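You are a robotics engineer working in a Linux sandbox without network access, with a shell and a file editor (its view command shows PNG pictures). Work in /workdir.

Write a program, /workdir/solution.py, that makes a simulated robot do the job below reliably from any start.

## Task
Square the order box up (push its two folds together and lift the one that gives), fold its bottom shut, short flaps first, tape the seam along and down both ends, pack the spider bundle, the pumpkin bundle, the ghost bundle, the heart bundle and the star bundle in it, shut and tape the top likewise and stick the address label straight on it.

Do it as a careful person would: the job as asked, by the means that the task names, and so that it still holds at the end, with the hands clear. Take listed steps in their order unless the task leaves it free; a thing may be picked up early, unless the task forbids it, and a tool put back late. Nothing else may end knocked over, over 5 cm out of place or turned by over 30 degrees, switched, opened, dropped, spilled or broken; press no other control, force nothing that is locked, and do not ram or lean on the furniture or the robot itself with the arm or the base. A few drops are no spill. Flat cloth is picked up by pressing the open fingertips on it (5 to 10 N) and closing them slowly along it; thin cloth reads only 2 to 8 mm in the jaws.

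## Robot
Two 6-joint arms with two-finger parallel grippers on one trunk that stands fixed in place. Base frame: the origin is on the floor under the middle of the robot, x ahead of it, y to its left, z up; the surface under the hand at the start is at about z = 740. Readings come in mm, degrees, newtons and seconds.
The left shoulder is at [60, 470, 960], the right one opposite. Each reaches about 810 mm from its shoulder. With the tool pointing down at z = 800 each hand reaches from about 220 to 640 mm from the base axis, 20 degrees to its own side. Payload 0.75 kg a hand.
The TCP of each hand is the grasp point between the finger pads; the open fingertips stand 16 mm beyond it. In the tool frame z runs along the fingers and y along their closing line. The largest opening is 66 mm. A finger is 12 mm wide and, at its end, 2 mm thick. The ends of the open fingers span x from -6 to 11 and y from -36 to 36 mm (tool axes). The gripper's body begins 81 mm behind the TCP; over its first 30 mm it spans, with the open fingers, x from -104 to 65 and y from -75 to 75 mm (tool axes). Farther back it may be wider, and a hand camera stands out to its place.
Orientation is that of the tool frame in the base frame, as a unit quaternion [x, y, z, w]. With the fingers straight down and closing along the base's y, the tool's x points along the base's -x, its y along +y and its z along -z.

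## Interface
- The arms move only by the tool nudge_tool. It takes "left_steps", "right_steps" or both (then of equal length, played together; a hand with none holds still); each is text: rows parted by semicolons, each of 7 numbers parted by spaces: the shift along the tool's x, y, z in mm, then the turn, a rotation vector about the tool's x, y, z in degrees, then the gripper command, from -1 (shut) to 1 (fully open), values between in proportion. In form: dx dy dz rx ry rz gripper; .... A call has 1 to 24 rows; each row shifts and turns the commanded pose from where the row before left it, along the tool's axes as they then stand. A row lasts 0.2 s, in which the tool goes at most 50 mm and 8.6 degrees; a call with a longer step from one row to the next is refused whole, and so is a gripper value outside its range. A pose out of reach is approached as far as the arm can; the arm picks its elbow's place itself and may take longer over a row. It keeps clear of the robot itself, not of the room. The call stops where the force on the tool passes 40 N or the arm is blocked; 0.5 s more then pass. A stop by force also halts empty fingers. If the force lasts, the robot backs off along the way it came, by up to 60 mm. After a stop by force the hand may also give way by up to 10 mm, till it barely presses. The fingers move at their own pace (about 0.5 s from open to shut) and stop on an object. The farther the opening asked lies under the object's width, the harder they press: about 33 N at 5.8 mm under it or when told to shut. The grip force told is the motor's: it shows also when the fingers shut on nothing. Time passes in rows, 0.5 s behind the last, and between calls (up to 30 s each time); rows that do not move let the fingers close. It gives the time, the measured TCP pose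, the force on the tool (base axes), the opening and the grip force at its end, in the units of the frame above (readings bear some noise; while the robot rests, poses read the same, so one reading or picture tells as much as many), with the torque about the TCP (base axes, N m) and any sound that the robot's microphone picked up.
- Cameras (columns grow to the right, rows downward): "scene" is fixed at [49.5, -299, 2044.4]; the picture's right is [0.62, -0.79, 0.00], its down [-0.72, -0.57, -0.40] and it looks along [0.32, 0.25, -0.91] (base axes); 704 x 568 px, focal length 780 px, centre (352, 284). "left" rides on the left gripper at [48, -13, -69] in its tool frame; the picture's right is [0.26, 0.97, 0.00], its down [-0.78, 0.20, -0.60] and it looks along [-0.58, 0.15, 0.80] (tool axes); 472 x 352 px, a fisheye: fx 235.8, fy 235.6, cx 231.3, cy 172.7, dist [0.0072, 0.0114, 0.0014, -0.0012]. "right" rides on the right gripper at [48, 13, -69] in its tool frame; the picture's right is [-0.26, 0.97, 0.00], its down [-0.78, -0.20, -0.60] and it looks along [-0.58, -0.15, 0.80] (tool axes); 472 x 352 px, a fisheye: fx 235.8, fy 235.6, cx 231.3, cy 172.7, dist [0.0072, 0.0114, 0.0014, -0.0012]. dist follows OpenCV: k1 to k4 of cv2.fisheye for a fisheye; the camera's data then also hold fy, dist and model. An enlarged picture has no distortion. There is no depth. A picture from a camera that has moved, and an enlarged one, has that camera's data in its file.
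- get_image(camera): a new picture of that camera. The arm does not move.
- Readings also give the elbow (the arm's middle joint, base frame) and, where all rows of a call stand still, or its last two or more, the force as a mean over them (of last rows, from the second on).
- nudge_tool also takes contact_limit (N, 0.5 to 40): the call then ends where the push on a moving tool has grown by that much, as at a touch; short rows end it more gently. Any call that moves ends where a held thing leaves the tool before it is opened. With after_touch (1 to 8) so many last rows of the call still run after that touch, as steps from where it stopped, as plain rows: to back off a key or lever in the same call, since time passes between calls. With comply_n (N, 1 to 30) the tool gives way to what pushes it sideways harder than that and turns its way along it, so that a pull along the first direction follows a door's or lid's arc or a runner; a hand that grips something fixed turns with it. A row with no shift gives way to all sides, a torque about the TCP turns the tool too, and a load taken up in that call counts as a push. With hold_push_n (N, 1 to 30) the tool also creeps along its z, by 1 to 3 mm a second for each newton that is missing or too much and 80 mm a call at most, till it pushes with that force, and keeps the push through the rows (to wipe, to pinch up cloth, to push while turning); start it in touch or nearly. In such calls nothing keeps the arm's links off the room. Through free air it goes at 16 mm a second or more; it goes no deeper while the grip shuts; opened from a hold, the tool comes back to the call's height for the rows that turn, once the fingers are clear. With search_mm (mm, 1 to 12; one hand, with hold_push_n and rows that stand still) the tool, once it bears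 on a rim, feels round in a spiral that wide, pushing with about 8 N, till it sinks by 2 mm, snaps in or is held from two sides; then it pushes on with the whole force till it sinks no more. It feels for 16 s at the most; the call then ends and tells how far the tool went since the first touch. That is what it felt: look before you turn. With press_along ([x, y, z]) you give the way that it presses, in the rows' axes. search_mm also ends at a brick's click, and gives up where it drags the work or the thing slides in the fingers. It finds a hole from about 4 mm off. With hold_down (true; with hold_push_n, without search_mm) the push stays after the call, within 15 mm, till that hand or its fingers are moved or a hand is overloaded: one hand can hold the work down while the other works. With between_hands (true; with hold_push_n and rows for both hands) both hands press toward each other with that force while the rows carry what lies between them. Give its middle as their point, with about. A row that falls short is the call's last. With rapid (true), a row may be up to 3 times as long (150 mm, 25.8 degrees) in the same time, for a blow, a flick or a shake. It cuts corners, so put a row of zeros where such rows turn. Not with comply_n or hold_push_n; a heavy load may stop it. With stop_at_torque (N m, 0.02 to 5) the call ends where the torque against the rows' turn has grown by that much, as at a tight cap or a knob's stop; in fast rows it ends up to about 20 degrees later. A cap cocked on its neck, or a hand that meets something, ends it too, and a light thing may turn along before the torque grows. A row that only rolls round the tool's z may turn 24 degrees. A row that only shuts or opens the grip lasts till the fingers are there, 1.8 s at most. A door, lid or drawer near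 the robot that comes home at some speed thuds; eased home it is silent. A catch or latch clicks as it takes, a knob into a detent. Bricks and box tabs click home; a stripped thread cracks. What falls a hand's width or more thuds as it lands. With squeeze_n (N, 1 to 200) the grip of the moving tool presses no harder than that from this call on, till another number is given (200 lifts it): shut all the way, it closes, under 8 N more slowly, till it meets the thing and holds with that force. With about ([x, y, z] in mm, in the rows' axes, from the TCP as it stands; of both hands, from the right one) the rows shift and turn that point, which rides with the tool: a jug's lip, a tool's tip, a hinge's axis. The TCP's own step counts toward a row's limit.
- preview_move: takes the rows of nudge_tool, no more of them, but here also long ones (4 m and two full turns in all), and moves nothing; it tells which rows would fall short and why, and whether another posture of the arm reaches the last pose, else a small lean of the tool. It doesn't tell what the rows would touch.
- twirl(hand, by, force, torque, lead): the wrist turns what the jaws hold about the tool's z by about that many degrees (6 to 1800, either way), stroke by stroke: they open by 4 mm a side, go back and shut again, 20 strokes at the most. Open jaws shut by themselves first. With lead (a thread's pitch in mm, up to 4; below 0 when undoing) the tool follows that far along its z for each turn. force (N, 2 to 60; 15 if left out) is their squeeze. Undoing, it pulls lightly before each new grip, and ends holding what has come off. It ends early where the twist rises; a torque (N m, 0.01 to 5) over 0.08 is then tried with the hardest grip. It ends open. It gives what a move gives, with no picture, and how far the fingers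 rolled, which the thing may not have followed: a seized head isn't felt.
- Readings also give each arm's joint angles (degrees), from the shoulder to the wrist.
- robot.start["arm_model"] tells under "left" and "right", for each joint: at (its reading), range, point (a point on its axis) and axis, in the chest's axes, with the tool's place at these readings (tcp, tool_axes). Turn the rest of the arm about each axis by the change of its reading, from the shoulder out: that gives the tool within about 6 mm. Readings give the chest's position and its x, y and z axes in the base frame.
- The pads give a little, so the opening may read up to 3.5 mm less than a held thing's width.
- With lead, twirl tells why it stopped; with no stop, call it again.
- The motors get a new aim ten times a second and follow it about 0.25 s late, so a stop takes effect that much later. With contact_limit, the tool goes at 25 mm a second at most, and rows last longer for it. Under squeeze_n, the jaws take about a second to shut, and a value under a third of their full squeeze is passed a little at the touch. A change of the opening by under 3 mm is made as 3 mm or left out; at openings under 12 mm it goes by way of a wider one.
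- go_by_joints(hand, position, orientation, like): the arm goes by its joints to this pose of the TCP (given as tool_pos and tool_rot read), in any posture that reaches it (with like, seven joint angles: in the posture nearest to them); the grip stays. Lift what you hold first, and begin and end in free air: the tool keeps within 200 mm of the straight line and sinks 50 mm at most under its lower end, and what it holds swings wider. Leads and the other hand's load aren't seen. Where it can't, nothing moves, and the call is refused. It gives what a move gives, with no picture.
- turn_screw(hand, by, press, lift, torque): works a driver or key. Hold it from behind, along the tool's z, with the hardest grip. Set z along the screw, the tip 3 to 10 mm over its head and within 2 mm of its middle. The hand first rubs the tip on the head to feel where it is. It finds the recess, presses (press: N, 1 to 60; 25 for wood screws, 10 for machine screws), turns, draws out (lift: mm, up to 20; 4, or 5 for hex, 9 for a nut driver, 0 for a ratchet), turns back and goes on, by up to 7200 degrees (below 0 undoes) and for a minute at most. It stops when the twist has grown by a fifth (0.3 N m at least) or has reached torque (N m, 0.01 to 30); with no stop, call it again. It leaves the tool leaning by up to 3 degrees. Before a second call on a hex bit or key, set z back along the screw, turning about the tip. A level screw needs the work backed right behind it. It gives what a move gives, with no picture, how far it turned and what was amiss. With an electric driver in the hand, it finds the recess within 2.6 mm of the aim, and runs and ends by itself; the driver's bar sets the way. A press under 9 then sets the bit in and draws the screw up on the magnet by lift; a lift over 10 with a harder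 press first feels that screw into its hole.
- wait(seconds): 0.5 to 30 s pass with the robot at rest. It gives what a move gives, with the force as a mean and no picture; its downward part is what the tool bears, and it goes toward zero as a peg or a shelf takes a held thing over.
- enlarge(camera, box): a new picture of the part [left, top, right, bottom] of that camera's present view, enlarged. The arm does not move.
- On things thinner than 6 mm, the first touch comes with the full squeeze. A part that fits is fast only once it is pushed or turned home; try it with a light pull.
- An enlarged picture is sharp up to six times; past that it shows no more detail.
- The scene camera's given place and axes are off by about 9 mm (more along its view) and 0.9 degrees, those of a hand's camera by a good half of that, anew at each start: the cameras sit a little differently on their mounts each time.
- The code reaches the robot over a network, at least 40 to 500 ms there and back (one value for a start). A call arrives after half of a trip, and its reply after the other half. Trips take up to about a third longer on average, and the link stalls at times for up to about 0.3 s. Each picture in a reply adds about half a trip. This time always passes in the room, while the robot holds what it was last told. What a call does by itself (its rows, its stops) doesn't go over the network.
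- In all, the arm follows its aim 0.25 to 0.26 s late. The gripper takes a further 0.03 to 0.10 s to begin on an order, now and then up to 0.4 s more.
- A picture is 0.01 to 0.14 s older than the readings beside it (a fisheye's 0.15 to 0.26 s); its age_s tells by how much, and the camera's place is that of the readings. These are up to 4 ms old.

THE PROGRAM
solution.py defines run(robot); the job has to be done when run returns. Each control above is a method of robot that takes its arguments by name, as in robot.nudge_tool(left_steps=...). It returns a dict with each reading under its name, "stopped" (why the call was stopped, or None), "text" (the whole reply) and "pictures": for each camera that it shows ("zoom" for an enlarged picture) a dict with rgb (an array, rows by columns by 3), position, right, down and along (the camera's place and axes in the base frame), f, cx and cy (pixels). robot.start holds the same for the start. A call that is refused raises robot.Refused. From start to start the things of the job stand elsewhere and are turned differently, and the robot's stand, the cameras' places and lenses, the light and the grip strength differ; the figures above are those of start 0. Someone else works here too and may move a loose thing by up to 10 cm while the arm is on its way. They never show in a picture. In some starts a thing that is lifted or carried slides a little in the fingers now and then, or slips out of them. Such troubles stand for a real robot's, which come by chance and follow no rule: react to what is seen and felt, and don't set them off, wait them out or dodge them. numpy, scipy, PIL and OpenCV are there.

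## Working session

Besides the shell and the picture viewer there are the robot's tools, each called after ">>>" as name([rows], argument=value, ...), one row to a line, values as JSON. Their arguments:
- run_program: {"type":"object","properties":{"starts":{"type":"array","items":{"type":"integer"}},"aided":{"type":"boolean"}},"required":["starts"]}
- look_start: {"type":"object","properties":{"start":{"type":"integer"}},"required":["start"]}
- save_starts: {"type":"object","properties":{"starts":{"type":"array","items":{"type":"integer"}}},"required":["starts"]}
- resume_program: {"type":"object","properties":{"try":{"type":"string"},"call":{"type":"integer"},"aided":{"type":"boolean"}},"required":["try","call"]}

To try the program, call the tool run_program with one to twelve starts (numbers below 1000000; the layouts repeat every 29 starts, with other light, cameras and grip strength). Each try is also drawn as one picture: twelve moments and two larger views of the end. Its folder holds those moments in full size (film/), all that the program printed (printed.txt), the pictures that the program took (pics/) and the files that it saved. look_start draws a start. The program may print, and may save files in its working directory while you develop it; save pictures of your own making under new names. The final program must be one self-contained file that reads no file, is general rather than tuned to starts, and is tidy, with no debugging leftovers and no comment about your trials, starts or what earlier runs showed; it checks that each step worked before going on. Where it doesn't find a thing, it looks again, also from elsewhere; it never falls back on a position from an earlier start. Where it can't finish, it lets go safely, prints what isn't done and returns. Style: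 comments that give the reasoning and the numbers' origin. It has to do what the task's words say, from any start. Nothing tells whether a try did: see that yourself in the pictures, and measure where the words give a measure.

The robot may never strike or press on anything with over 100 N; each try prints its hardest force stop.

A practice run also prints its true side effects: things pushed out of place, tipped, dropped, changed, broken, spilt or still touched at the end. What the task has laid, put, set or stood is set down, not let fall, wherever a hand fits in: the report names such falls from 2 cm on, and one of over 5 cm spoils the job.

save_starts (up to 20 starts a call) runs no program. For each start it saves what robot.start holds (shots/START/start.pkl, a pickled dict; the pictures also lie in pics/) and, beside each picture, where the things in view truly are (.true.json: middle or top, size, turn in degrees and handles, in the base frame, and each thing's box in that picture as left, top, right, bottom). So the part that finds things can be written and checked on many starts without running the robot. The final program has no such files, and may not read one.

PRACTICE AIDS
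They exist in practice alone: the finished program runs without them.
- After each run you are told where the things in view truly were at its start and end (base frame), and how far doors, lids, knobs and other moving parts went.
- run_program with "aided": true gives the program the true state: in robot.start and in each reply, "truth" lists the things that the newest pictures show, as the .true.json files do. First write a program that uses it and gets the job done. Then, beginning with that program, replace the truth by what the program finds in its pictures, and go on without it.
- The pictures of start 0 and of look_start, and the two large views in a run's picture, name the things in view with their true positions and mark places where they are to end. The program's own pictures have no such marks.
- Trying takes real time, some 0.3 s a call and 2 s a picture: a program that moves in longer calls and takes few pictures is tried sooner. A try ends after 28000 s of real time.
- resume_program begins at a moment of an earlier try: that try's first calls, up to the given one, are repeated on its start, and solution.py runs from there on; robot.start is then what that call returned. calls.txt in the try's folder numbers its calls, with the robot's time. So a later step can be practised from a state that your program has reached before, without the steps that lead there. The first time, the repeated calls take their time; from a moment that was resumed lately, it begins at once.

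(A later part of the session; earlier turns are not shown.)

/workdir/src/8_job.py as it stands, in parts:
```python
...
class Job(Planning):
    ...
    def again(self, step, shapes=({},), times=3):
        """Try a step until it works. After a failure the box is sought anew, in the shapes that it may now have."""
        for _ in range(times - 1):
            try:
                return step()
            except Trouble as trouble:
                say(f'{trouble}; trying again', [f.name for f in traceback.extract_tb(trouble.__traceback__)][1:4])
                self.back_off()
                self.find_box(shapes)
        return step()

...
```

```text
truly, at the start (base frame, mm): order box middle [472.0, -90.0, 742.0], turned -110.0 degrees; spider bundle middle [540.0, 195.0, 769.0], turned -90.0 degrees; order box inside top [435.0, -77.0, 818.0], turned -110.0 degrees; pumpkin bundle middle [448.0, 242.0, 769.0], turned -90.0 degrees; ghost bundle middle [448.0, 148.0, 769.0], turned -90.0 degrees; heart bundle middle [353.0, 242.0, 769.0], turned -90.0 degrees; star bundle middle [353.0, 148.0, 769.0], turned -90.0 degrees; address label middle [647.0, -310.0, 815.0], turned -60.0 degrees; order picking board middle [445.0, 195.0, 747.0], turned -90.0 degrees; order box back bottom flap middle [342.0, -203.0, 751.0], turned to 0.0 degrees (shut 90.0, open 0.0); order box front bottom flap middle [393.0, -62.0, 742.0], turned to 0.0 degrees (shut 90.0, open 0.0); order box back wall middle [421.0, -232.0, 751.0], turned to 178.0 degrees (shut 90.0, open 0.0); order box left bottom flap middle [408.0, -30.0, 748.0], turned to 0.0 degrees (shut 90.0, open 0.0); order box left wall middle [484.0, -57.0, 748.0], turned to 2.0 degrees (shut 90.0, open 0.0); dust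 cap middle [535.0, 360.0, 760.0], turned -90.0 degrees; order box back top flap middle [500.0, -260.0, 751.0], turned to 0.0 degrees (shut 90.0, open 0.0)
truly, at the end (base frame, mm): order box middle [461.0, -49.0, 787.0], turned -53.0 degrees; order box inside top [400.0, -95.0, 748.0], turned -53.0 degrees; address label middle [430.0, -75.0, 835.0], turned 38.0 degrees; folded orange t-shirt middle [480.0, -735.0, 771.0], turned -89.0 degrees; folded orange t-shirt middle [490.0, -731.0, 750.0], turned -91.0 degrees; red tape gun middle [436.0, -488.0, 769.0], turned 7.0 degrees; spacer ring middle [535.0, 430.0, 764.0], turned -90.0 degrees
truly, parts that move: order box back bottom flap turns from 90 (shut) to 0 (open) degrees: 0 at the start, -6.3 to 90.4 on the way, 90 at the end; order box front bottom flap turns from 90 (shut) to 0 (open) degrees: 0 at the start, -0.6 to 90.4 on the way, 90 at the end; order box back wall turns from 90 (shut) to 0 (open) degrees: 178 at the start, 45 to 178 on the way, 90.9 at the end; order box left bottom flap turns from 90 (shut) to 0 (open) degrees: 0 at the start, -39.9 to 139.9 on the way, 89.8 at the end; order box left wall turns from 90 (shut) to 0 (open) degrees: 2 at the start, 2 to 135 on the way, 89.1 at the end; order box back top flap turns from 90 (shut) to 0 (open) degrees: 0 at the start, -0.3 to 90.3 on the way, 89.7 at the end; order box front top flap turns from 90 (shut) to 0 (open) degrees: 0 at the start, -0.1 to 90.3 on the way, 90.3 at the end; order box left top flap turns from 90 (shut) to 0 (open) degrees: 0 at the start, -25.7 to 131.7 on the way, 90 at the end
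DONE

start 34: the program ran to its end; ended at 1504 s after 648 calls; force stops 3, the hardest at 40 N; side effects: star bundle is still touched; ghost bundle was dropped, not set down; picture: runs/078_start34/film.png
truly, at the start (base frame, mm): order box middle [394.0, -56.0, 742.0], turned -117.0 degrees; spider bundle middle [489.0, 201.0, 769.0], turned -92.0 degrees; order box inside top [359.0, -38.0, 818.0], turned -117.0 degrees; pumpkin bundle middle [399.0, 251.0, 769.0], turned -92.0 degrees; ghost bundle middle [395.0, 157.0, 769.0], turned -92.0 degrees; heart bundle middle [304.0, 254.0, 769.0], turned -92.0 degrees; star bundle middle [301.0, 160.0, 769.0], turned -92.0 degrees; address label middle [570.0, -317.0, 815.0], turned -56.0 degrees; order box left wall middle [410.0, -25.0, 748.0], turned to 2.0 degrees (shut 90.0, open 0.0); order box front bottom flap middle [319.0, -18.0, 742.0], turned to 0.0 degrees (shut 90.0, open 0.0); order box left bottom flap middle [339.0, 12.0, 748.0], turned to 0.0 degrees (shut 90.0, open 0.0); order box back wall middle [326.0, -190.0, 751.0], turned to 178.0 degrees (shut 90.0, open 0.0); order box back bottom flap middle [251.0, -151.0, 751.0], turned to 0.0 degrees (shut 90.0, open 0.0); order box front top flap middle [469.0, -94.0, 742.0], turned to 0.0 degrees (shut 90.0, open 0.0); order box left top flap middle [481.0, -61.0, 748.0], turned to 0.0 degrees (shut 90.0, open 0.0); order box back top flap middle [401.0, -228.0, 751.0], turned to 0.0 degrees (shut 90.0, open 0.0)
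truly, at the end (base frame, mm): order box middle [429.0, -177.0, 787.0], turned -101.0 degrees; ghost bundle middle [209.0, 104.0, 755.0], turned 107.0 degrees; star bundle middle [318.0, 47.0, 807.0], turned -11.0 degrees; address label middle [570.0, -317.0, 815.0], turned -56.0 degrees; order box left wall middle [373.0, -56.0, 787.0], turned to 87.4 degrees (shut 90.0, open 0.0); order box left top flap middle [373.0, -56.0, 867.0], turned to 0.0 degrees (shut 90.0, open 0.0); order picking board middle [394.0, 205.0, 747.0], turned -92.0 degrees; order box back wall middle [277.0, -155.0, 787.0], turned to 92.6 degrees (shut 90.0, open 0.0); order box back top flap middle [276.0, -155.0, 871.0], turned to -1.3 degrees (shut 90.0, open 0.0); order box back bottom flap middle [314.0, -162.0, 742.0], turned to 90.0 degrees (shut 90.0, open 0.0); order box front top flap middle [428.0, -177.0, 871.0], turned to 1.0 degrees (shut 90.0, open 0.0); order box right wall middle [332.0, -276.0, 787.0], turned to 87.4 degrees (shut 90.0, open 0.0); order box right top flap middle [332.0, -276.0, 867.0], turned to -0.0 degrees (shut 90.0, open 0.0); dust cap middle [485.0, 360.0, 760.0], turned -90.0 degrees; focus lens middle [550.0, 360.0, 763.0], turned -90.0 degrees; air nozzle middle [615.0, 360.0, 775.0], turned -90.0 degrees
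truly, parts that move: order box left wall turns from 90 (shut) to 0 (open) degrees: 2 at the start, 2 to 135 on the way, 87.4 at the end; order box front bottom flap turns from 90 (shut) to 0 (open) degrees: 0 at the start, -0.3 to 90.4 on the way, 90 at the end; order box left bottom flap turns from 90 (shut) to 0 (open) degrees: 0 at the start, -38 to 139.9 on the way, 89.7 at the end; order box back wall turns from 90 (shut) to 0 (open) degrees: 178 at the start, 45 to 178 on the way, 92.6 at the end; order box back bottom flap turns from 90 (shut) to 0 (open) degrees: 0 at the start, -7.3 to 90.4 on the way, 90 at the end; order box front top flap turns from 90 (shut) to 0 (open) degrees: 0 at the start, -0.6 to 3.2 on the way, 1 at the end; order box left top flap turns from 90 (shut) to 0 (open) degrees: 0 at the start, 0 to 0 on the way, 0 at the end; order box back top flap turns from 90 (shut) to 0 (open) degrees: 0 at the start, -1.8 to 8.5 on the way, -1.3 at the end
648 FAILED pack the star bundle Stopped('stopped in row 6 (right hand): the force on the tool passed its limit at 40 N (the readings are from after the stop) (hand on the other arm); the commanded pose is now the measured one') [('lay_down', 1771), ('go', 798), ('play', 2604), ('play', 821)]
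10@582

start 36: the program ran to its end; ended at 433 s after 223 calls; force stops 0; side effects: order carton back bottom is still touched; order carton left bottom is still touched; order carton right bottom is still touched; picture: runs/078_start36/film.png
truly, at the start (base frame, mm): spider bundle middle [604.0, 50.0, 769.0], turned -98.0 degrees; order box inside top [433.0, -171.0, 818.0], turned -111.0 degrees; pumpkin bundle middle [519.0, 109.0, 769.0], turned -98.0 degrees; ghost bundle middle [506.0, 16.0, 769.0], turned -98.0 degrees; heart bundle middle [425.0, 122.0, 769.0], turned -98.0 degrees; star bundle middle [412.0, 29.0, 769.0], turned -98.0 degrees; address label middle [623.0, -391.0, 815.0], turned -89.0 degrees; order box front bottom flap middle [392.0, -154.0, 742.0], turned to 0.0 degrees (shut 90.0, open 0.0); order box left bottom flap middle [409.0, -123.0, 748.0], turned to 0.0 degrees (shut 90.0, open 0.0); order box left wall middle [483.0, -152.0, 748.0], turned to 2.0 degrees (shut 90.0, open 0.0); order box back bottom flap middle [337.0, -294.0, 751.0], turned to 0.0 degrees (shut 90.0, open 0.0); order box back wall middle [415.0, -325.0, 751.0], turned to 178.0 degrees (shut 90.0, open 0.0); order box left top flap middle [557.0, -182.0, 748.0], turned to 0.0 degrees (shut 90.0, open 0.0); order box front top flap middle [548.0, -216.0, 742.0], turned to 0.0 degrees (shut 90.0, open 0.0); order box back top flap middle [493.0, -355.0, 751.0], turned to 0.0 degrees (shut 90.0, open 0.0); order picking board middle [510.0, 63.0, 747.0], turned -98.0 degrees
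truly, at the end (base frame, mm): order box middle [340.0, -248.0, 861.0], turned -20.0 degrees; spider bundle middle [604.0, 50.0, 769.0], turned -98.0 degrees; order box inside top [367.0, -176.0, 901.0], turned -20.0 degrees; pumpkin bundle middle [519.0, 109.0, 769.0], turned -98.0 degrees; ghost bundle middle [506.0, 16.0, 769.0], turned -98.0 degrees; heart bundle middle [425.0, 122.0, 769.0], turned -98.0 degrees; star bundle middle [412.0, 29.0, 769.0], turned -98.0 degrees; address label middle [623.0, -391.0, 815.0], turned -89.0 degrees; order box back bottom flap middle [392.0, -129.0, 937.0], turned to 38.5 degrees (shut 90.0, open 0.0); order box right bottom flap middle [440.0, -202.0, 902.0], turned to 92.2 degrees (shut 90.0, open 0.0); order box left bottom flap middle [301.0, -153.0, 900.0], turned to 94.1 degrees (shut 90.0, open 0.0); order box back wall middle [400.0, -107.0, 861.0], turned to 92.6 degrees (shut 90.0, open 0.0); order box front bottom flap middle [340.0, -248.0, 945.0], turned to 0.2 degrees (shut 90.0, open 0.0); order box left wall middle [265.0, -138.0, 861.0], turned to 87.4 degrees (shut 90.0, open 0.0); order box right wall middle [475.0, -216.0, 861.0], turned to 87.4 degrees (shut 90.0, open 0.0); order box back top flap middle [400.0, -106.0, 778.0], turned to -0.4 degrees (shut 90.0, open 0.0)
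truly, parts that move: order box front bottom flap turns from 90 (shut) to 0 (open) degrees: 0 at the start, -0.1 to 0.6 on the way, 0.2 at the end; order box left bottom flap turns from 90 (shut) to 0 (open) degrees: 0 at the start, -38.9 to 141.4 on the way, 94.1 at the end; order box left wall turns from 90 (shut) to 0 (open) degrees: 2 at the start, 2 to 135 on the way, 87.4 at the end; order box back bottom flap turns from 90 (shut) to 0 (open) degrees: 0 at the start, -7.3 to 41.9 on the way, 38.5 at the end; order box back wall turns from 90 (shut) to 0 (open) degrees: 178 at the start, 45 to 178 on the way, 92.6 at the end; order box left top flap turns from 90 (shut) to 0 (open) degrees: 0 at the start, 0 to 0 on the way, 0 at the end; order box front top flap turns from 90 (shut) to 0 (open) degrees: 0 at the start, 0 to 1.4 on the way, 1.4 at the end; order box back top flap turns from 90 (shut) to 0 (open) degrees: 0 at the start, -2.5 to 3.4 on the way, -0.4 at the end
223 FAILED fold the bottom shut Trouble('a long flap jams') [('again', 1764), ('attempt', 1967), ('fold_long_flaps', 2038), ('start', 2030)]
3@105

start 37: the program ran to its end; ended at 416 s after 216 calls; force stops 0; side effects: order carton back bottom is still touched; order carton left bottom is still touched; order carton right bottom is still touched; picture: runs/078_start37/film.png
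truly, at the start (base frame, mm): spider bundle middle [534.0, 93.0, 769.0], turned -91.0 degrees; order box inside top [415.0, -198.0, 818.0], turned -120.0 degrees; pumpkin bundle middle [442.0, 141.0, 769.0], turned -91.0 degrees; ghost bundle middle [441.0, 47.0, 769.0], turned -91.0 degrees; heart bundle middle [347.0, 141.0, 769.0], turned -91.0 degrees; star bundle middle [346.0, 47.0, 769.0], turned -91.0 degrees; address label middle [639.0, -380.0, 815.0], turned -88.0 degrees; order box left bottom flap middle [398.0, -147.0, 748.0], turned to 0.0 degrees (shut 90.0, open 0.0); order box front bottom flap middle [377.0, -175.0, 742.0], turned to 0.0 degrees (shut 90.0, open 0.0); order box left wall middle [467.0, -187.0, 748.0], turned to 2.0 degrees (shut 90.0, open 0.0); order box back bottom flap middle [301.0, -304.0, 751.0], turned to 0.0 degrees (shut 90.0, open 0.0); order box back wall middle [373.0, -347.0, 751.0], turned to 178.0 degrees (shut 90.0, open 0.0); order picking board middle [439.0, 94.0, 747.0], turned -91.0 degrees; order box left top flap middle [536.0, -228.0, 748.0], turned to 0.0 degrees (shut 90.0, open 0.0); order box front top flap middle [521.0, -260.0, 742.0], turned to 0.0 degrees (shut 90.0, open 0.0); order box back top flap middle [445.0, -389.0, 751.0], turned to 0.0 degrees (shut 90.0, open 0.0)
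truly, at the end (base frame, mm): order box middle [317.0, -224.0, 861.0], turned -27.0 degrees; spider bundle middle [534.0, 93.0, 769.0], turned -91.0 degrees; order box inside top [351.0, -155.0, 901.0], turned -27.0 degrees; pumpkin bundle middle [442.0, 141.0, 769.0], turned -91.0 degrees; ghost bundle middle [441.0, 46.0, 769.0], turned -90.0 degrees; heart bundle middle [347.0, 141.0, 769.0], turned -91.0 degrees; star bundle middle [346.0, 47.0, 769.0], turned -91.0 degrees; address label middle [639.0, -380.0, 815.0], turned -88.0 degrees; order box back bottom flap middle [381.0, -110.0, 937.0], turned to 37.9 degrees (shut 90.0, open 0.0); order box front bottom flap middle [326.0, -207.0, 940.0], turned to 30.1 degrees (shut 90.0, open 0.0); order box left bottom flap middle [287.0, -125.0, 899.0], turned to 95.5 degrees (shut 90.0, open 0.0); order box right bottom flap middle [421.0, -188.0, 902.0], turned to 91.5 degrees (shut 90.0, open 0.0); order box back wall middle [392.0, -89.0, 861.0], turned to 92.6 degrees (shut 90.0, open 0.0); order box left wall middle [254.0, -106.0, 861.0], turned to 87.4 degrees (shut 90.0, open 0.0); order box right wall middle [454.0, -207.0, 861.0], turned to 87.4 degrees (shut 90.0, open 0.0); order box back top flap middle [392.0, -89.0, 778.0], turned to -0.6 degrees (shut 90.0, open 0.0)
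truly, parts that move: order box left bottom flap turns from 90 (shut) to 0 (open) degrees: 0 at the start, -40.3 to 142.2 on the way, 95.5 at the end; order box front bottom flap turns from 90 (shut) to 0 (open) degrees: 0 at the start, -1.1 to 59.7 on the way, 30.1 at the end; order box left wall turns from 90 (shut) to 0 (open) degrees: 2 at the start, 2 to 135 on the way, 87.4 at the end; order box back bottom flap turns from 90 (shut) to 0 (open) degrees: 0 at the start, -6.3 to 43.9 on the way, 37.9 at the end; order box back wall turns from 90 (shut) to 0 (open) degrees: 178 at the start, 45 to 178 on the way, 92.6 at the end; order box left top flap turns from 90 (shut) to 0 (open) degrees: 0 at the start, 0 to 0 on the way, 0 at the end; order box front top flap turns from 90 (shut) to 0 (open) degrees: 0 at the start, 0 to 6.5 on the way, 6.2 at the end; order box back top flap turns from 90 (shut) to 0 (open) degrees: 0 at the start, -2 to 1.8 on the way, -0.6 at the end
216 FAILED fold the bottom shut Trouble('a long flap jams') [('again', 1764), ('attempt', 1967), ('fold_long_flaps', 2038), ('start', 2030)]
3@103

start 38: the program ran to its end; ended at 1021 s after 617 calls; force stops 0; side effects: none; picture: runs/078_start38/film.png
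truly, at the start (base frame, mm): spider bundle middle [348.0, 57.0, 769.0], turned -179.0 degrees; order box inside top [535.0, -129.0, 818.0], turned -159.0 degrees; pumpkin bundle middle [394.0, 150.0, 769.0], turned -179.0 degrees; ghost bundle middle [300.0, 148.0, 769.0], turned -179.0 degrees; heart bundle middle [393.0, 245.0, 769.0], turned -179.0 degrees; star bundle middle [299.0, 243.0, 769.0], turned -179.0 degrees; address label middle [632.0, -390.0, 815.0], turned -90.0 degrees; order picking board middle [347.0, 152.0, 747.0], turned -179.0 degrees; order box back bottom flap middle [379.0, -141.0, 751.0], turned to 0.0 degrees (shut 90.0, open 0.0); order box right bottom flap middle [348.0, -157.0, 744.0], turned to -0.0 degrees (shut 90.0, open 0.0); order box back wall middle [409.0, -219.0, 751.0], turned to 178.0 degrees (shut 90.0, open 0.0); dust cap middle [535.0, 260.0, 760.0], turned -90.0 degrees; spacer ring middle [535.0, 330.0, 764.0], turned -90.0 degrees; order box back top flap middle [439.0, -298.0, 751.0], turned to 0.0 degrees (shut 90.0, open 0.0); order box front bottom flap middle [520.0, -88.0, 742.0], turned to 0.0 degrees (shut 90.0, open 0.0); focus lens middle [600.0, 260.0, 763.0], turned -90.0 degrees
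truly, at the end (base frame, mm): order box middle [352.0, -209.0, 861.0], turned -24.0 degrees; spider bundle middle [348.0, 57.0, 769.0], turned -179.0 degrees; order box inside top [383.0, -139.0, 901.0], turned -24.0 degrees; pumpkin bundle middle [394.0, 150.0, 769.0], turned -179.0 degrees; ghost bundle middle [300.0, 148.0, 769.0], turned -179.0 degrees; heart bundle middle [393.0, 245.0, 769.0], turned -179.0 degrees; star bundle middle [299.0, 243.0, 769.0], turned -179.0 degrees; address label middle [632.0, -390.0, 815.0], turned -90.0 degrees; order box left bottom flap middle [316.0, -110.0, 903.0], turned to 90.0 degrees (shut 90.0, open 0.0); order box front bottom flap middle [367.0, -174.0, 907.0], turned to 90.3 degrees (shut 90.0, open 0.0); order box back bottom flap middle [399.0, -104.0, 907.0], turned to 90.3 degrees (shut 90.0, open 0.0); order box back wall middle [415.0, -69.0, 861.0], turned to 90.6 degrees (shut 90.0, open 0.0); order box left wall middle [281.0, -94.0, 861.0], turned to 89.4 degrees (shut 90.0, open 0.0); order box right bottom flap middle [451.0, -168.0, 903.0], turned to 90.0 degrees (shut 90.0, open 0.0); order box right wall middle [486.0, -184.0, 861.0], turned to 89.4 degrees (shut 90.0, open 0.0); order picking board middle [347.0, 152.0, 747.0], turned -179.0 degrees
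truly, parts that move: order box back bottom flap turns from 90 (shut) to 0 (open) degrees: 0 at the start, -7 to 90.5 on the way, 90.3 at the end; order box right bottom flap turns from 90 (shut) to 0 (open) degrees: -0 at the start, -0 to 135.9 on the way, 90 at the end; order box back wall turns from 90 (shut) to 0 (open) degrees: 178 at the start, 45 to 178 on the way, 90.6 at the end; order box back top flap turns from 90 (shut) to 0 (open) degrees: 0 at the start, -0.2 to 2.2 on the way, -0.2 at the end; order box front bottom flap turns from 90 (shut) to 0 (open) degrees: 0 at the start, -1.4 to 90.6 on the way, 90.3 at the end; order box left bottom flap turns from 90 (shut) to 0 (open) degrees: 0 at the start, -40.2 to 142.2 on the way, 90 at the end; order box left wall turns from 90 (shut) to 0 (open) degrees: 2 at the start, 2 to 135 on the way, 89.4 at the end; order box front top flap turns from 90 (shut) to 0 (open) degrees: 0 at the start, 0 to 1.9 on the way, 0.3 at the end
617 FAILED tape the bottom Trouble('the tape does not take all along') [('run', 2626), ('tape_seam', 2085)]
4@189

start 40: the program ran to its end; ended at 1168 s after 557 calls; force stops 0; side effects: star bundle was dropped, not set down; picture: runs/078_start40/film.png
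truly, at the start (base frame, mm): order box middle [417.0, 3.0, 742.0], turned -90.0 degrees; spider bundle middle [490.0, 295.0, 769.0], turned -90.0 degrees; order box inside top [377.0, 3.0, 818.0], turned -90.0 degrees; pumpkin bundle middle [398.0, 342.0, 769.0], turned -90.0 degrees; ghost bundle middle [398.0, 248.0, 769.0], turned -90.0 degrees; heart bundle middle [303.0, 342.0, 769.0], turned -90.0 degrees; star bundle middle [303.0, 248.0, 769.0], turned -90.0 degrees; address label middle [571.0, -184.0, 815.0], turned -96.0 degrees; order picking board middle [395.0, 295.0, 747.0], turned -90.0 degrees; order box left bottom flap middle [337.0, 39.0, 748.0], turned to 0.0 degrees (shut 90.0, open 0.0); order box front bottom flap middle [333.0, 4.0, 742.0], turned to 0.0 degrees (shut 90.0, open 0.0); order box left wall middle [417.0, 38.0, 748.0], turned to 2.0 degrees (shut 90.0, open 0.0); order box back bottom flap middle [332.0, -146.0, 751.0], turned to 0.0 degrees (shut 90.0, open 0.0); dust cap middle [485.0, 460.0, 760.0], turned -90.0 degrees; order box back wall middle [416.0, -147.0, 751.0], turned to 178.0 degrees (shut 90.0, open 0.0); order box left top flap middle [497.0, 38.0, 748.0], turned to 0.0 degrees (shut 90.0, open 0.0)
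truly, at the end (base frame, mm): order box middle [431.0, -177.0, 787.0], turned -111.0 degrees; spider bundle middle [388.0, -159.0, 759.0], turned -22.0 degrees; order box inside top [360.0, -149.0, 748.0], turned -111.0 degrees; pumpkin bundle middle [367.0, -226.0, 762.0], turned 70.0 degrees; ghost bundle middle [418.0, -100.0, 762.0], turned 63.0 degrees; heart bundle middle [302.0, -201.0, 762.0], turned 163.0 degrees; star bundle middle [611.0, 46.0, 767.0], turned 24.0 degrees; address label middle [571.0, -184.0, 815.0], turned -96.0 degrees; order box front top flap middle [431.0, -177.0, 871.0], turned to 0.5 degrees (shut 90.0, open 0.0); order box back top flap middle [287.0, -126.0, 871.0], turned to 0.7 degrees (shut 90.0, open 0.0); order box right top flap middle [318.0, -256.0, 867.0], turned to -0.6 degrees (shut 90.0, open 0.0); order box left top flap middle [402.0, -42.0, 867.0], turned to -8.6 degrees (shut 90.0, open 0.0); order box left wall middle [400.0, -48.0, 787.0], turned to 88.0 degrees (shut 90.0, open 0.0); order box back wall middle [286.0, -126.0, 788.0], turned to 92.0 degrees (shut 90.0, open 0.0); order box right wall middle [318.0, -256.0, 787.0], turned to 88.0 degrees (shut 90.0, open 0.0); order box front bottom flap middle [396.0, -163.0, 742.0], turned to 90.0 degrees (shut 90.0, open 0.0)
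truly, parts that move: order box left bottom flap turns from 90 (shut) to 0 (open) degrees: 0 at the start, -39.4 to 140.1 on the way, 89.7 at the end; order box front bottom flap turns from 90 (shut) to 0 (open) degrees: 0 at the start, -1.5 to 90.4 on the way, 90 at the end; order box left wall turns from 90 (shut) to 0 (open) degrees: 2 at the start, 2 to 135 on the way, 88 at the end; order box back bottom flap turns from 90 (shut) to 0 (open) degrees: 0 at the start, -5.4 to 90.4 on the way, 89.9 at the end; order box back wall turns from 90 (shut) to 0 (open) degrees: 178 at the start, 45 to 178 on the way, 92 at the end; order box left top flap turns from 90 (shut) to 0 (open) degrees: 0 at the start, -21.9 to 0 on the way, -8.6 at the end; order box front top flap turns from 90 (shut) to 0 (open) degrees: 0 at the start, -0.2 to 3.1 on the way, 0.5 at the end; order box back top flap turns from 90 (shut) to 0 (open) degrees: 0 at the start, 0 to 8.8 on the way, 0.7 at the end
557 FAILED pack the star bundle Trouble('the next bundle is not to be found') [('again', 1764), ('attempt', 2344), ('locate_bundles', 2370), ('seek', 1452)]
10@483

start 43: the program ran to its end; ended at 876 s after 437 calls; force stops 0; side effects: spider bundle is still touched; picture: runs/078_start43/film.png
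truly, at the start (base frame, mm): spider bundle middle [592.0, 190.0, 769.0], turned -89.0 degrees; order box inside top [443.0, -61.0, 818.0], turned -95.0 degrees; pumpkin bundle middle [499.0, 235.0, 769.0], turned -89.0 degrees; ghost bundle middle [501.0, 141.0, 769.0], turned -89.0 degrees; heart bundle middle [404.0, 233.0, 769.0], turned -89.0 degrees; star bundle middle [406.0, 139.0, 769.0], turned -89.0 degrees; address label middle [665.0, -283.0, 815.0], turned -90.0 degrees; order box back bottom flap middle [387.0, -207.0, 751.0], turned to 0.0 degrees (shut 90.0, open 0.0); order box front bottom flap middle [399.0, -57.0, 742.0], turned to 0.0 degrees (shut 90.0, open 0.0); order box left bottom flap middle [406.0, -23.0, 748.0], turned to 0.0 degrees (shut 90.0, open 0.0); order picking board middle [497.0, 188.0, 747.0], turned -89.0 degrees; order box back wall middle [470.0, -214.0, 751.0], turned to 178.0 degrees (shut 90.0, open 0.0); order box left wall middle [486.0, -29.0, 748.0], turned to 2.0 degrees (shut 90.0, open 0.0); dust cap middle [585.0, 360.0, 760.0], turned -90.0 degrees; order box left top flap middle [566.0, -36.0, 748.0], turned to 0.0 degrees (shut 90.0, open 0.0); order box back top flap middle [554.0, -221.0, 751.0], turned to 0.0 degrees (shut 90.0, open 0.0)
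truly, at the end (base frame, mm): order box middle [472.0, -195.0, 787.0], turned -102.0 degrees; spider bundle middle [371.0, 16.0, 756.0], turned -46.0 degrees; order box inside top [397.0, -179.0, 748.0], turned -102.0 degrees; pumpkin bundle middle [499.0, 235.0, 769.0], turned -89.0 degrees; ghost bundle middle [501.0, 141.0, 769.0], turned -89.0 degrees; heart bundle middle [404.0, 233.0, 769.0], turned -89.0 degrees; star bundle middle [407.0, 138.0, 769.0], turned -88.0 degrees; address label middle [665.0, -283.0, 815.0], turned -90.0 degrees; order box left wall middle [419.0, -73.0, 787.0], turned to 87.4 degrees (shut 90.0, open 0.0); order box left top flap middle [420.0, -66.0, 867.0], turned to -9.6 degrees (shut 90.0, open 0.0); order box left bottom flap middle [413.0, -110.0, 745.0], turned to 89.7 degrees (shut 90.0, open 0.0); order box back wall middle [321.0, -170.0, 787.0], turned to 92.6 degrees (shut 90.0, open 0.0); order box back bottom flap middle [358.0, -177.0, 742.0], turned to 90.0 degrees (shut 90.0, open 0.0); order picking board middle [497.0, 188.0, 747.0], turned -89.0 degrees; order box back top flap middle [321.0, -170.0, 871.0], turned to -0.2 degrees (shut 90.0, open 0.0); order box front bottom flap middle [435.0, -187.0, 742.0], turned to 90.0 degrees (shut 90.0, open 0.0)
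truly, parts that move: order box back bottom flap turns from 90 (shut) to 0 (open) degrees: 0 at the start, -6.2 to 90.6 on the way, 90 at the end; order box front bottom flap turns from 90 (shut) to 0 (open) degrees: 0 at the start, -1.5 to 90.7 on the way, 90 at the end; order box left bottom flap turns from 90 (shut) to 0 (open) degrees: 0 at the start, -39.9 to 142.3 on the way, 89.7 at the end; order box back wall turns from 90 (shut) to 0 (open) degrees: 178 at the start, 45 to 178 on the way, 92.6 at the end; order box left wall turns from 90 (shut) to 0 (open) degrees: 2 at the start, 2 to 135 on the way, 87.4 at the end; order box left top flap turns from 90 (shut) to 0 (open) degrees: 0 at the start, -23.8 to 0 on the way, -9.6 at the end; order box back top flap turns from 90 (shut) to 0 (open) degrees: 0 at the start, -0.2 to 2 on the way, -0.2 at the end; order box front top flap turns from 90 (shut) to 0 (open) degrees: 0 at the start, -3.1 to 2.2 on the way, 1 at the end
437 FAILED pack the spider bundle Trouble('a finger has landed on the spider bundle') [('again', 1764), ('attempt', 2349), ('stow', 2452), ('take_bundle', 2404)]
6@337

start 48: the program ran to its end; ended at 1694 s after 954 calls; force stops 0; side effects: none; picture: runs/078_start48/film.png
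truly, at the start (base frame, mm): spider bundle middle [544.0, 229.0, 769.0], turned -97.0 degrees; order box inside top [424.0, -8.0, 818.0], turned -91.0 degrees; pumpkin bundle middle [459.0, 287.0, 769.0], turned -97.0 degrees; ghost bundle middle [446.0, 194.0, 769.0], turned -97.0 degrees; heart bundle middle [364.0, 299.0, 769.0], turned -97.0 degrees; star bundle middle [352.0, 206.0, 769.0], turned -97.0 degrees; address label middle [654.0, -234.0, 815.0], turned -113.0 degrees; order box back bottom flap middle [377.0, -157.0, 751.0], turned to 0.0 degrees (shut 90.0, open 0.0); order box front bottom flap middle [379.0, -8.0, 742.0], turned to 0.0 degrees (shut 90.0, open 0.0); order box left bottom flap middle [384.0, 28.0, 748.0], turned to 0.0 degrees (shut 90.0, open 0.0); order box back wall middle [461.0, -159.0, 751.0], turned to 178.0 degrees (shut 90.0, open 0.0); order box left wall middle [464.0, 26.0, 748.0], turned to 2.0 degrees (shut 90.0, open 0.0); order picking board middle [450.0, 241.0, 747.0], turned -97.0 degrees; order box back top flap middle [544.0, -160.0, 751.0], turned to 0.0 degrees (shut 90.0, open 0.0); order box front top flap middle [547.0, -10.0, 742.0], turned to 0.0 degrees (shut 90.0, open 0.0); order box left top flap middle [544.0, 25.0, 748.0], turned to 0.0 degrees (shut 90.0, open 0.0)
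truly, at the end (base frame, mm): order box middle [398.0, -26.0, 787.0], turned -48.0 degrees; address label middle [608.0, -229.0, 788.0], turned -92.0 degrees; order box front top flap middle [370.0, -51.0, 833.0], turned to 90.3 degrees (shut 90.0, open 0.0); order box right top flap middle [390.0, -133.0, 829.0], turned to 90.0 degrees (shut 90.0, open 0.0); order box back top flap middle [313.0, -104.0, 833.0], turned to 89.8 degrees (shut 90.0, open 0.0); order box left top flap middle [293.0, -22.0, 829.0], turned to 90.0 degrees (shut 90.0, open 0.0); order box right wall middle [416.0, -161.0, 787.0], turned to 89.2 degrees (shut 90.0, open 0.0); order box back wall middle [285.0, -129.0, 787.0], turned to 90.8 degrees (shut 90.0, open 0.0); order box left wall middle [267.0, 6.0, 787.0], turned to 89.2 degrees (shut 90.0, open 0.0); order picking board middle [450.0, 241.0, 747.0], turned -97.0 degrees; red tape gun middle [459.0, -340.0, 769.0], turned 25.0 degrees; label feeder middle [686.0, -247.0, 777.0], turned -113.0 degrees; focus lens middle [600.0, 410.0, 763.0], turned -90.0 degrees; spacer ring middle [535.0, 480.0, 764.0], turned -90.0 degrees
truly, parts that move: order box back bottom flap turns from 90 (shut) to 0 (open) degrees: 0 at the start, -4.9 to 90.4 on the way, 90 at the end; order box front bottom flap turns from 90 (shut) to 0 (open) degrees: 0 at the start, -1.5 to 90.4 on the way, 90 at the end; order box left bottom flap turns from 90 (shut) to 0 (open) degrees: 0 at the start, -35.7 to 140.4 on the way, 89.7 at the end; order box back wall turns from 90 (shut) to 0 (open) degrees: 178 at the start, 45 to 178 on the way, 90.8 at the end; order box left wall turns from 90 (shut) to 0 (open) degrees: 2 at the start, 2 to 135 on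 the way, 89.2 at the end; order box back top flap turns from 90 (shut) to 0 (open) degrees: 0 at the start, -1.6 to 90.3 on the way, 89.8 at the end; order box front top flap turns from 90 (shut) to 0 (open) degrees: 0 at the start, -0.4 to 90.3 on the way, 90.3 at the end; order box left top flap turns from 90 (shut) to 0 (open) degrees: 0 at the start, -23.6 to 131.6 on the way, 90 at the end
954 FAILED stick the label on Trouble('the label has stayed on its feeder') [('again', 2674), ('again', 1764), ('lay_label', 2504), ('take_label', 2499)]
13@869

start 53: the program ran to its end; ended at 1624 s after 802 calls; force stops 0; side effects: none; picture: runs/078_start53/film.png
truly, at the start (base frame, mm): order box middle [389.0, -120.0, 742.0], turned -109.0 degrees; spider bundle middle [513.0, 160.0, 769.0], turned -87.0 degrees; order box inside top [352.0, -107.0, 818.0], turned -109.0 degrees; pumpkin bundle middle [419.0, 202.0, 769.0], turned -87.0 degrees; ghost bundle middle [424.0, 108.0, 769.0], turned -87.0 degrees; heart bundle middle [324.0, 197.0, 769.0], turned -87.0 degrees; star bundle middle [329.0, 103.0, 769.0], turned -87.0 degrees; address label middle [590.0, -340.0, 815.0], turned -78.0 degrees; order box front bottom flap middle [310.0, -93.0, 742.0], turned to 0.0 degrees (shut 90.0, open 0.0); order box left bottom flap middle [325.0, -61.0, 748.0], turned to 0.0 degrees (shut 90.0, open 0.0); order box back bottom flap middle [261.0, -235.0, 751.0], turned to 0.0 degrees (shut 90.0, open 0.0); order box left wall middle [401.0, -87.0, 748.0], turned to 2.0 degrees (shut 90.0, open 0.0); order box back wall middle [341.0, -262.0, 751.0], turned to 178.0 degrees (shut 90.0, open 0.0); order picking board middle [418.0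, 155.0, 747.0], turned -87.0 degrees; order box left top flap middle [476.0, -113.0, 748.0], turned to 0.0 degrees (shut 90.0, open 0.0); order box front top flap middle [469.0, -147.0, 742.0], turned to 0.0 degrees (shut 90.0, open 0.0)
truly, at the end (base frame, mm): order box middle [436.0, -46.0, 787.0], turned -45.0 degrees; order box inside top [382.0, -101.0, 748.0], turned -45.0 degrees; address label middle [409.0, -75.0, 835.0], turned 47.0 degrees; folded orange t-shirt middle [430.0, -785.0, 771.0], turned -89.0 degrees; red tape gun middle [412.0, -549.0, 769.0], turned 7.0 degrees; folded orange t-shirt middle [440.0, -781.0, 750.0], turned -91.0 degrees; spacer ring middle [485.0, 380.0, 764.0], turned -90.0 degrees
truly, parts that move: order box front bottom flap turns from 90 (shut) to 0 (open) degrees: 0 at the start, -0.2 to 90.4 on the way, 90 at the end; order box left bottom flap turns from 90 (shut) to 0 (open) degrees: 0 at the start, -40 to 140 on the way, 89.8 at the end; order box back bottom flap turns from 90 (shut) to 0 (open) degrees: 0 at the start, -6.3 to 90.4 on the way, 90 at the end; order box left wall turns from 90 (shut) to 0 (open) degrees: 2 at the start, 2 to 135 on the way, 89.2 at the end; order box back wall turns from 90 (shut) to 0 (open) degrees: 178 at the start, 45 to 178 on the way, 90.8 at the end; order box left top flap turns from 90 (shut) to 0 (open) degrees: 0 at the start, -23.8 to 131.7 on the way, 90 at the end; order box front top flap turns from 90 (shut) to 0 (open) degrees: 0 at the start, -0.3 to 90.3 on the way, 90.3 at the end; order box back top flap turns from 90 (shut) to 0 (open) degrees: 0 at the start, 0 to 90.3 on the way, 89.6 at the end
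DONE
```

```bash
cd /workdir; for s in 29 30 31 33 34 36 37 38 40 43 48 53; do echo "== $s"; grep -E "=====|again|FAILED|STOP|!!|margin" runs/078_start$s/log.txt | grep -v "again/" | sed -e 's/ *===== \([0-9]*\).*/#\1/' | cut -c1-110 | tr '\n' '|' | sed -e "s/; trying again//g; s/'attempt', //g" | cut -c1-900; echo; done; ls runs/078_start29/film | tail -4
```

```text
== 29
0#0|31#1|94#2|109#3|181#4|215   !! heard: rip|217   !! heard: rip|227   !! heard: rip|230   !! heard: rip|236   !! heard: rip, rip|239   !! heard: rip, rip|241   !! heard: rip, rip|244   !! heard: rip|246   !! heard: snap|256   !! heard: rip|262   !! heard: rip|267   !! heard: rip|272   !! heard: snap|300#5|324#6|366#7|400#8|419 the ghost bundle is not where it was ['stow', 'take_bundle']|461#9|495#10|514 the fingers have missed the star bundle ['stow', 'take_bundle']|567#11|642#12|685   !! heard: rip|686   !! heard: rip|689   !! heard: snap, rip|692   !! heard: rip|694   !! heard: rip|704   !! heard: rip|707   !! heard: rip|713   !! heard: rip|715   !! heard: rip, rip|717   !! heard: rip, rip|731   !! heard: rip|737   !! heard: rip|742   !! heard: rip, snap, rip|747   !! heard: snap|776#13|

== 30
0#0|31#1|88#2|103#3|175#4|235   !! heard: rip|238   !! heard: rip|239   !! heard: rip|245   !! heard: rip|247   !! heard: rip|249   !! heard: rip, rip|252   !! heard: rip, rip|261   !! heard: rip|263   !! heard: rip|278   !! heard: snap|311 no tape|371   !! heard: rip|375   !! heard: rip|381   !! heard: rip|383   !! heard: rip|385   !! heard: rip, rip|387   !! heard: rip, rip|396   !! heard: rip|415   !! heard: snap|447 no tape|495   !! heard: rip|496   !! heard: rip|507   !! heard: rip|510   !! heard: rip|516   !! heard: rip|518   !! heard: rip, rip|520   !! heard: rip, rip, rip|522   !! heard: rip|531   !!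 heard: rip|533   !! heard: rip|550   !! heard: snap|583#5|608#6|651#7|688#8|720#9|760#10|766 the star bundle has slipped out ['hand_over', 'take_bundle']|797 the fingers have missed the star bundle ['hand_over', 'take_bundle']|825 FAILED pack the star bundle Trouble('the fingers have

== 31
0#0|31#1|86#2|101#3|175#4|207   !! heard: rip|209   !! heard: rip|211   !! heard: rip|220   !! heard: rip|224   !! heard: rip|226   !! heard: rip|230   !! heard: rip|232   !! heard: rip, rip|234   !! heard: rip, rip|236   !! heard: rip, rip|245   !! heard: rip|246   !! heard: rip|253   !! heard: rip|255   !! heard: rip|257   !! heard: snap|291#5|316#6|329 a finger has landed on the spider bundle ['hand_over', 'take_bundle']|371   STOP stopped in row 1 (right hand): the held thing left the tool; the commanded pose is now the measured|371 stopped in row 1 (right hand): the held thing left the tool; the commanded pose is now the measured one; t|424#7|456#8|491#9|511   STOP stopped in row 5 (right hand): the held thing left the tool; the commanded pose is now the measured|511 stopped in row 5 (right hand): the held thing left the tool; the commanded pose is now the measured one; t|567#10|588

== 33
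0#0|31#1|89#2|104#3|176#4|208   !! heard: rip|210   !! heard: rip|212   !! heard: rip|220   !! heard: rip|223   !! heard: rip|226   !! heard: rip|230   !! heard: rip|232   !! heard: rip|234   !! heard: rip, rip|237   !! heard: rip|239   !! heard: snap|251   !! heard: rip|257   !! heard: rip|260   !! heard: rip|267   !! heard: snap|299#5|323#6|365#7|383 the fingers have missed the pumpkin bundle ['stow', 'take_bundle']|438#8|473#9|510#10|545#11|620#12|668   !! heard: rip|669   !! heard: rip|671   !! heard: snap, rip|674   !! heard: rip|684   !! heard: rip|688   !! heard: rip|689   !! heard: rip|695   !! heard: rip|697   !! heard: rip|699   !! heard: rip, rip, rip|701   !! heard: rip|710   !! heard: rip|716   !! heard: rip|719   !! heard: rip|721   !! heard: snap, rip|726   !! heard: snap|760#13|

== 34
0#0|32#1|87#2|102#3|177#4|213   !! heard: rip|215   !! heard: rip|225   !! heard: rip|229   !! heard: rip|235   !! heard: rip, rip|237   !! heard: rip|239   !! heard: rip|241   !! heard: rip, rip|249   !! heard: rip|255   !! heard: rip|260   !! heard: rip|265   !! heard: snap|294#5|320#6|366#7|404#8|438 the ghost bundle does not go in ['stow']|454   !! right hand out of reach, approached as far as the arm can: row 10 (row 10: the arm would meet the oth|458   STOP stopped in row 5 (left hand): the force on the tool passed its limit at 40 N (the readings are from|458 stopped in row 5 (left hand): the force on the tool passed its limit at 40 N (the readings are from after |461   !! heard: thud|461   STOP stopped in row 6 (right hand): the held thing left the tool; the commanded pose is now the measured|485#9|512 the box does not look as it should ['stow', 'approach']|530   STOP stopped in r

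== 36
0#0|32#1|90#2|105#3|163 the right hand cannot turn on to [ 252. -108.  988.] ['fold_long_flaps', 'start']|193 a long flap jams ['fold_long_flaps', 'start']|223 FAILED fold the bottom shut Trouble('a long flap jams') [('again', 1764), (1967), ('fold_long_f|

== 37
0#0|34#1|88#2|103#3|152 a long flap jams ['fold_long_flaps', 'start']|186 a long flap jams ['fold_long_flaps', 'start']|216 FAILED fold the bottom shut Trouble('a long flap jams') [('again', 1764), (1967), ('fold_long_f|

== 38
0#0|33#1|100#2|115#3|189#4|256   !! heard: rip|260   !! heard: rip|266   !! heard: rip|268   !! heard: rip|270   !! heard: rip, rip|273   !! heard: rip|313   !! heard: snap|339 no tape|385   !! heard: rip|387   !! heard: rip|389   !! heard: rip|398   !! heard: rip|400   !! heard: rip|407   !! heard: rip|409   !! heard: rip, rip|411   !! heard: rip, rip|414   !! heard: rip|425   !! heard: rip|440   !! heard: snap|471 no tape|514   !! heard: rip|516   !! heard: rip|518   !! heard: rip|526   !! heard: rip|529   !! heard: rip|535   !! heard: rip|537   !! heard: rip|539   !! heard: rip, rip|541   !! heard: rip, rip|551   !! heard: snap|561   !! heard: rip|569   !! heard: rip|585   !! heard: snap|608 no tape|617 FAILED tape the bottom Trouble('the tape does not take all along') [('run', 2626), ('tape_seam', 2085)]|

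== 40
0#0|31#1|84#2|99#3|174#4|208   !! heard: rip|210   !! heard: rip|221   !! heard: rip|224   !! heard: rip|230   !! heard: rip, rip|232   !! heard: rip|234   !! heard: rip, rip|237   !! heard: rip|239   !! heard: snap|250   !! heard: rip|256   !! heard: rip|259   !! heard: rip|263   !! heard: snap|295#5|319#6|379#7|412#8|447#9|483#10|504   !! heard: thud|504   STOP stopped in row 19 (right hand): the held thing left the tool; the commanded pose is now the measure|504 stopped in row 19 (right hand): the held thing left the tool; the commanded pose is now the measured one; |530 the next bundle is not to be found ['locate_bundles', 'seek']|557 FAILED pack the star bundle Trouble('the next bundle is not to be found') [('again', 1764), (23|

== 43
0#0|31#1|88#2|103#3|175#4|226   !! heard: rip|228   !! heard: rip|239   !! heard: snap, rip|243   !! heard: rip|249   !! heard: rip|251   !! heard: rip, rip|254   !! heard: rip, rip|268   !! heard: rip|276   !! heard: rip|281   !! heard: snap|312#5|337#6|390 the box does not look as it should ['stow', 'approach']|401 the right hand finds no free way ['lay_down', 'to']|412   margin 12|418   !! right hand out of reach, approached as far as the arm can: row 1 (row 1: the arm would meet the other|419   !! right hand out of reach, approached as far as the arm can: row 1 (row 1: the arm would meet the other|420   !! right hand out of reach, approached as far as the arm can: row 1 (row 1: the arm can't take that pose|437 FAILED pack the spider bundle Trouble('a finger has landed on the spider bundle') [('again', 1764), ('atte|

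== 48
0#0|31#1|95#2|110#3|183#4|219   !! heard: rip|231   !! heard: snap, rip|234   !! heard: rip|241   !! heard: rip|243   !! heard: rip|245   !! heard: rip, rip, rip|247   !! heard: rip|258   !! heard: rip|275   !! heard: snap|311 no tape|354   !! heard: rip|366   !! heard: snap, rip|369   !! heard: rip|370   !! heard: rip|376   !! heard: rip|378   !! heard: rip|380   !! heard: rip, rip|382   !! heard: rip, rip|392   !! heard: rip|394   !! heard: rip|401   !! heard: rip|407   !! heard: snap|444#5|468#6|509#7|545#8|581#9|615#10|649#11|722#12|770   !! heard: rip|771   !! heard: rip|773   !! heard: snap, rip|775   !! heard: rip|789   !! heard: rip, rip|796   !! heard: rip|798   !! heard: rip|800   !! heard: rip, rip, rip|803   !! heard: rip|815   !! heard: rip|824   !! heard: rip|825   !! heard: snap, rip|828   !! heard: rip|832   !! heard: snap|869#13|897 the label has stayed on its feeder ['l

== 53
0#0|34#1|100#2|115#3|187#4|233   !! heard: rip|235   !! heard: rip|237   !! heard: rip|245   !! heard: rip|248   !! heard: rip|251   !! heard: rip|255   !! heard: rip|257   !! heard: rip|258   !! heard: rip|260   !! heard: rip, rip|262   !! heard: rip, rip|270   !! heard: rip|271   !! heard: rip|276   !! heard: rip|281   !! heard: rip|285   !! heard: snap|315#5|340#6|397#7|431#8|471#9|502#10|537#11|612#12|656   !! heard: rip|657   !! heard: rip|659   !! heard: snap, rip|662   !! heard: rip|664   !! heard: rip|673   !! heard: rip|675   !! heard: rip|681   !! heard: rip|683   !! heard: rip|685   !! heard: rip, rip|686   !! heard: rip|688   !! heard: rip|699   !! heard: rip|707   !! heard: rip|710   !! heard: rip, snap, rip|715   !! heard: snap|745#13|

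08_1315s.png
09_1323s.png
10_1336s.png
11_1494s.png
```

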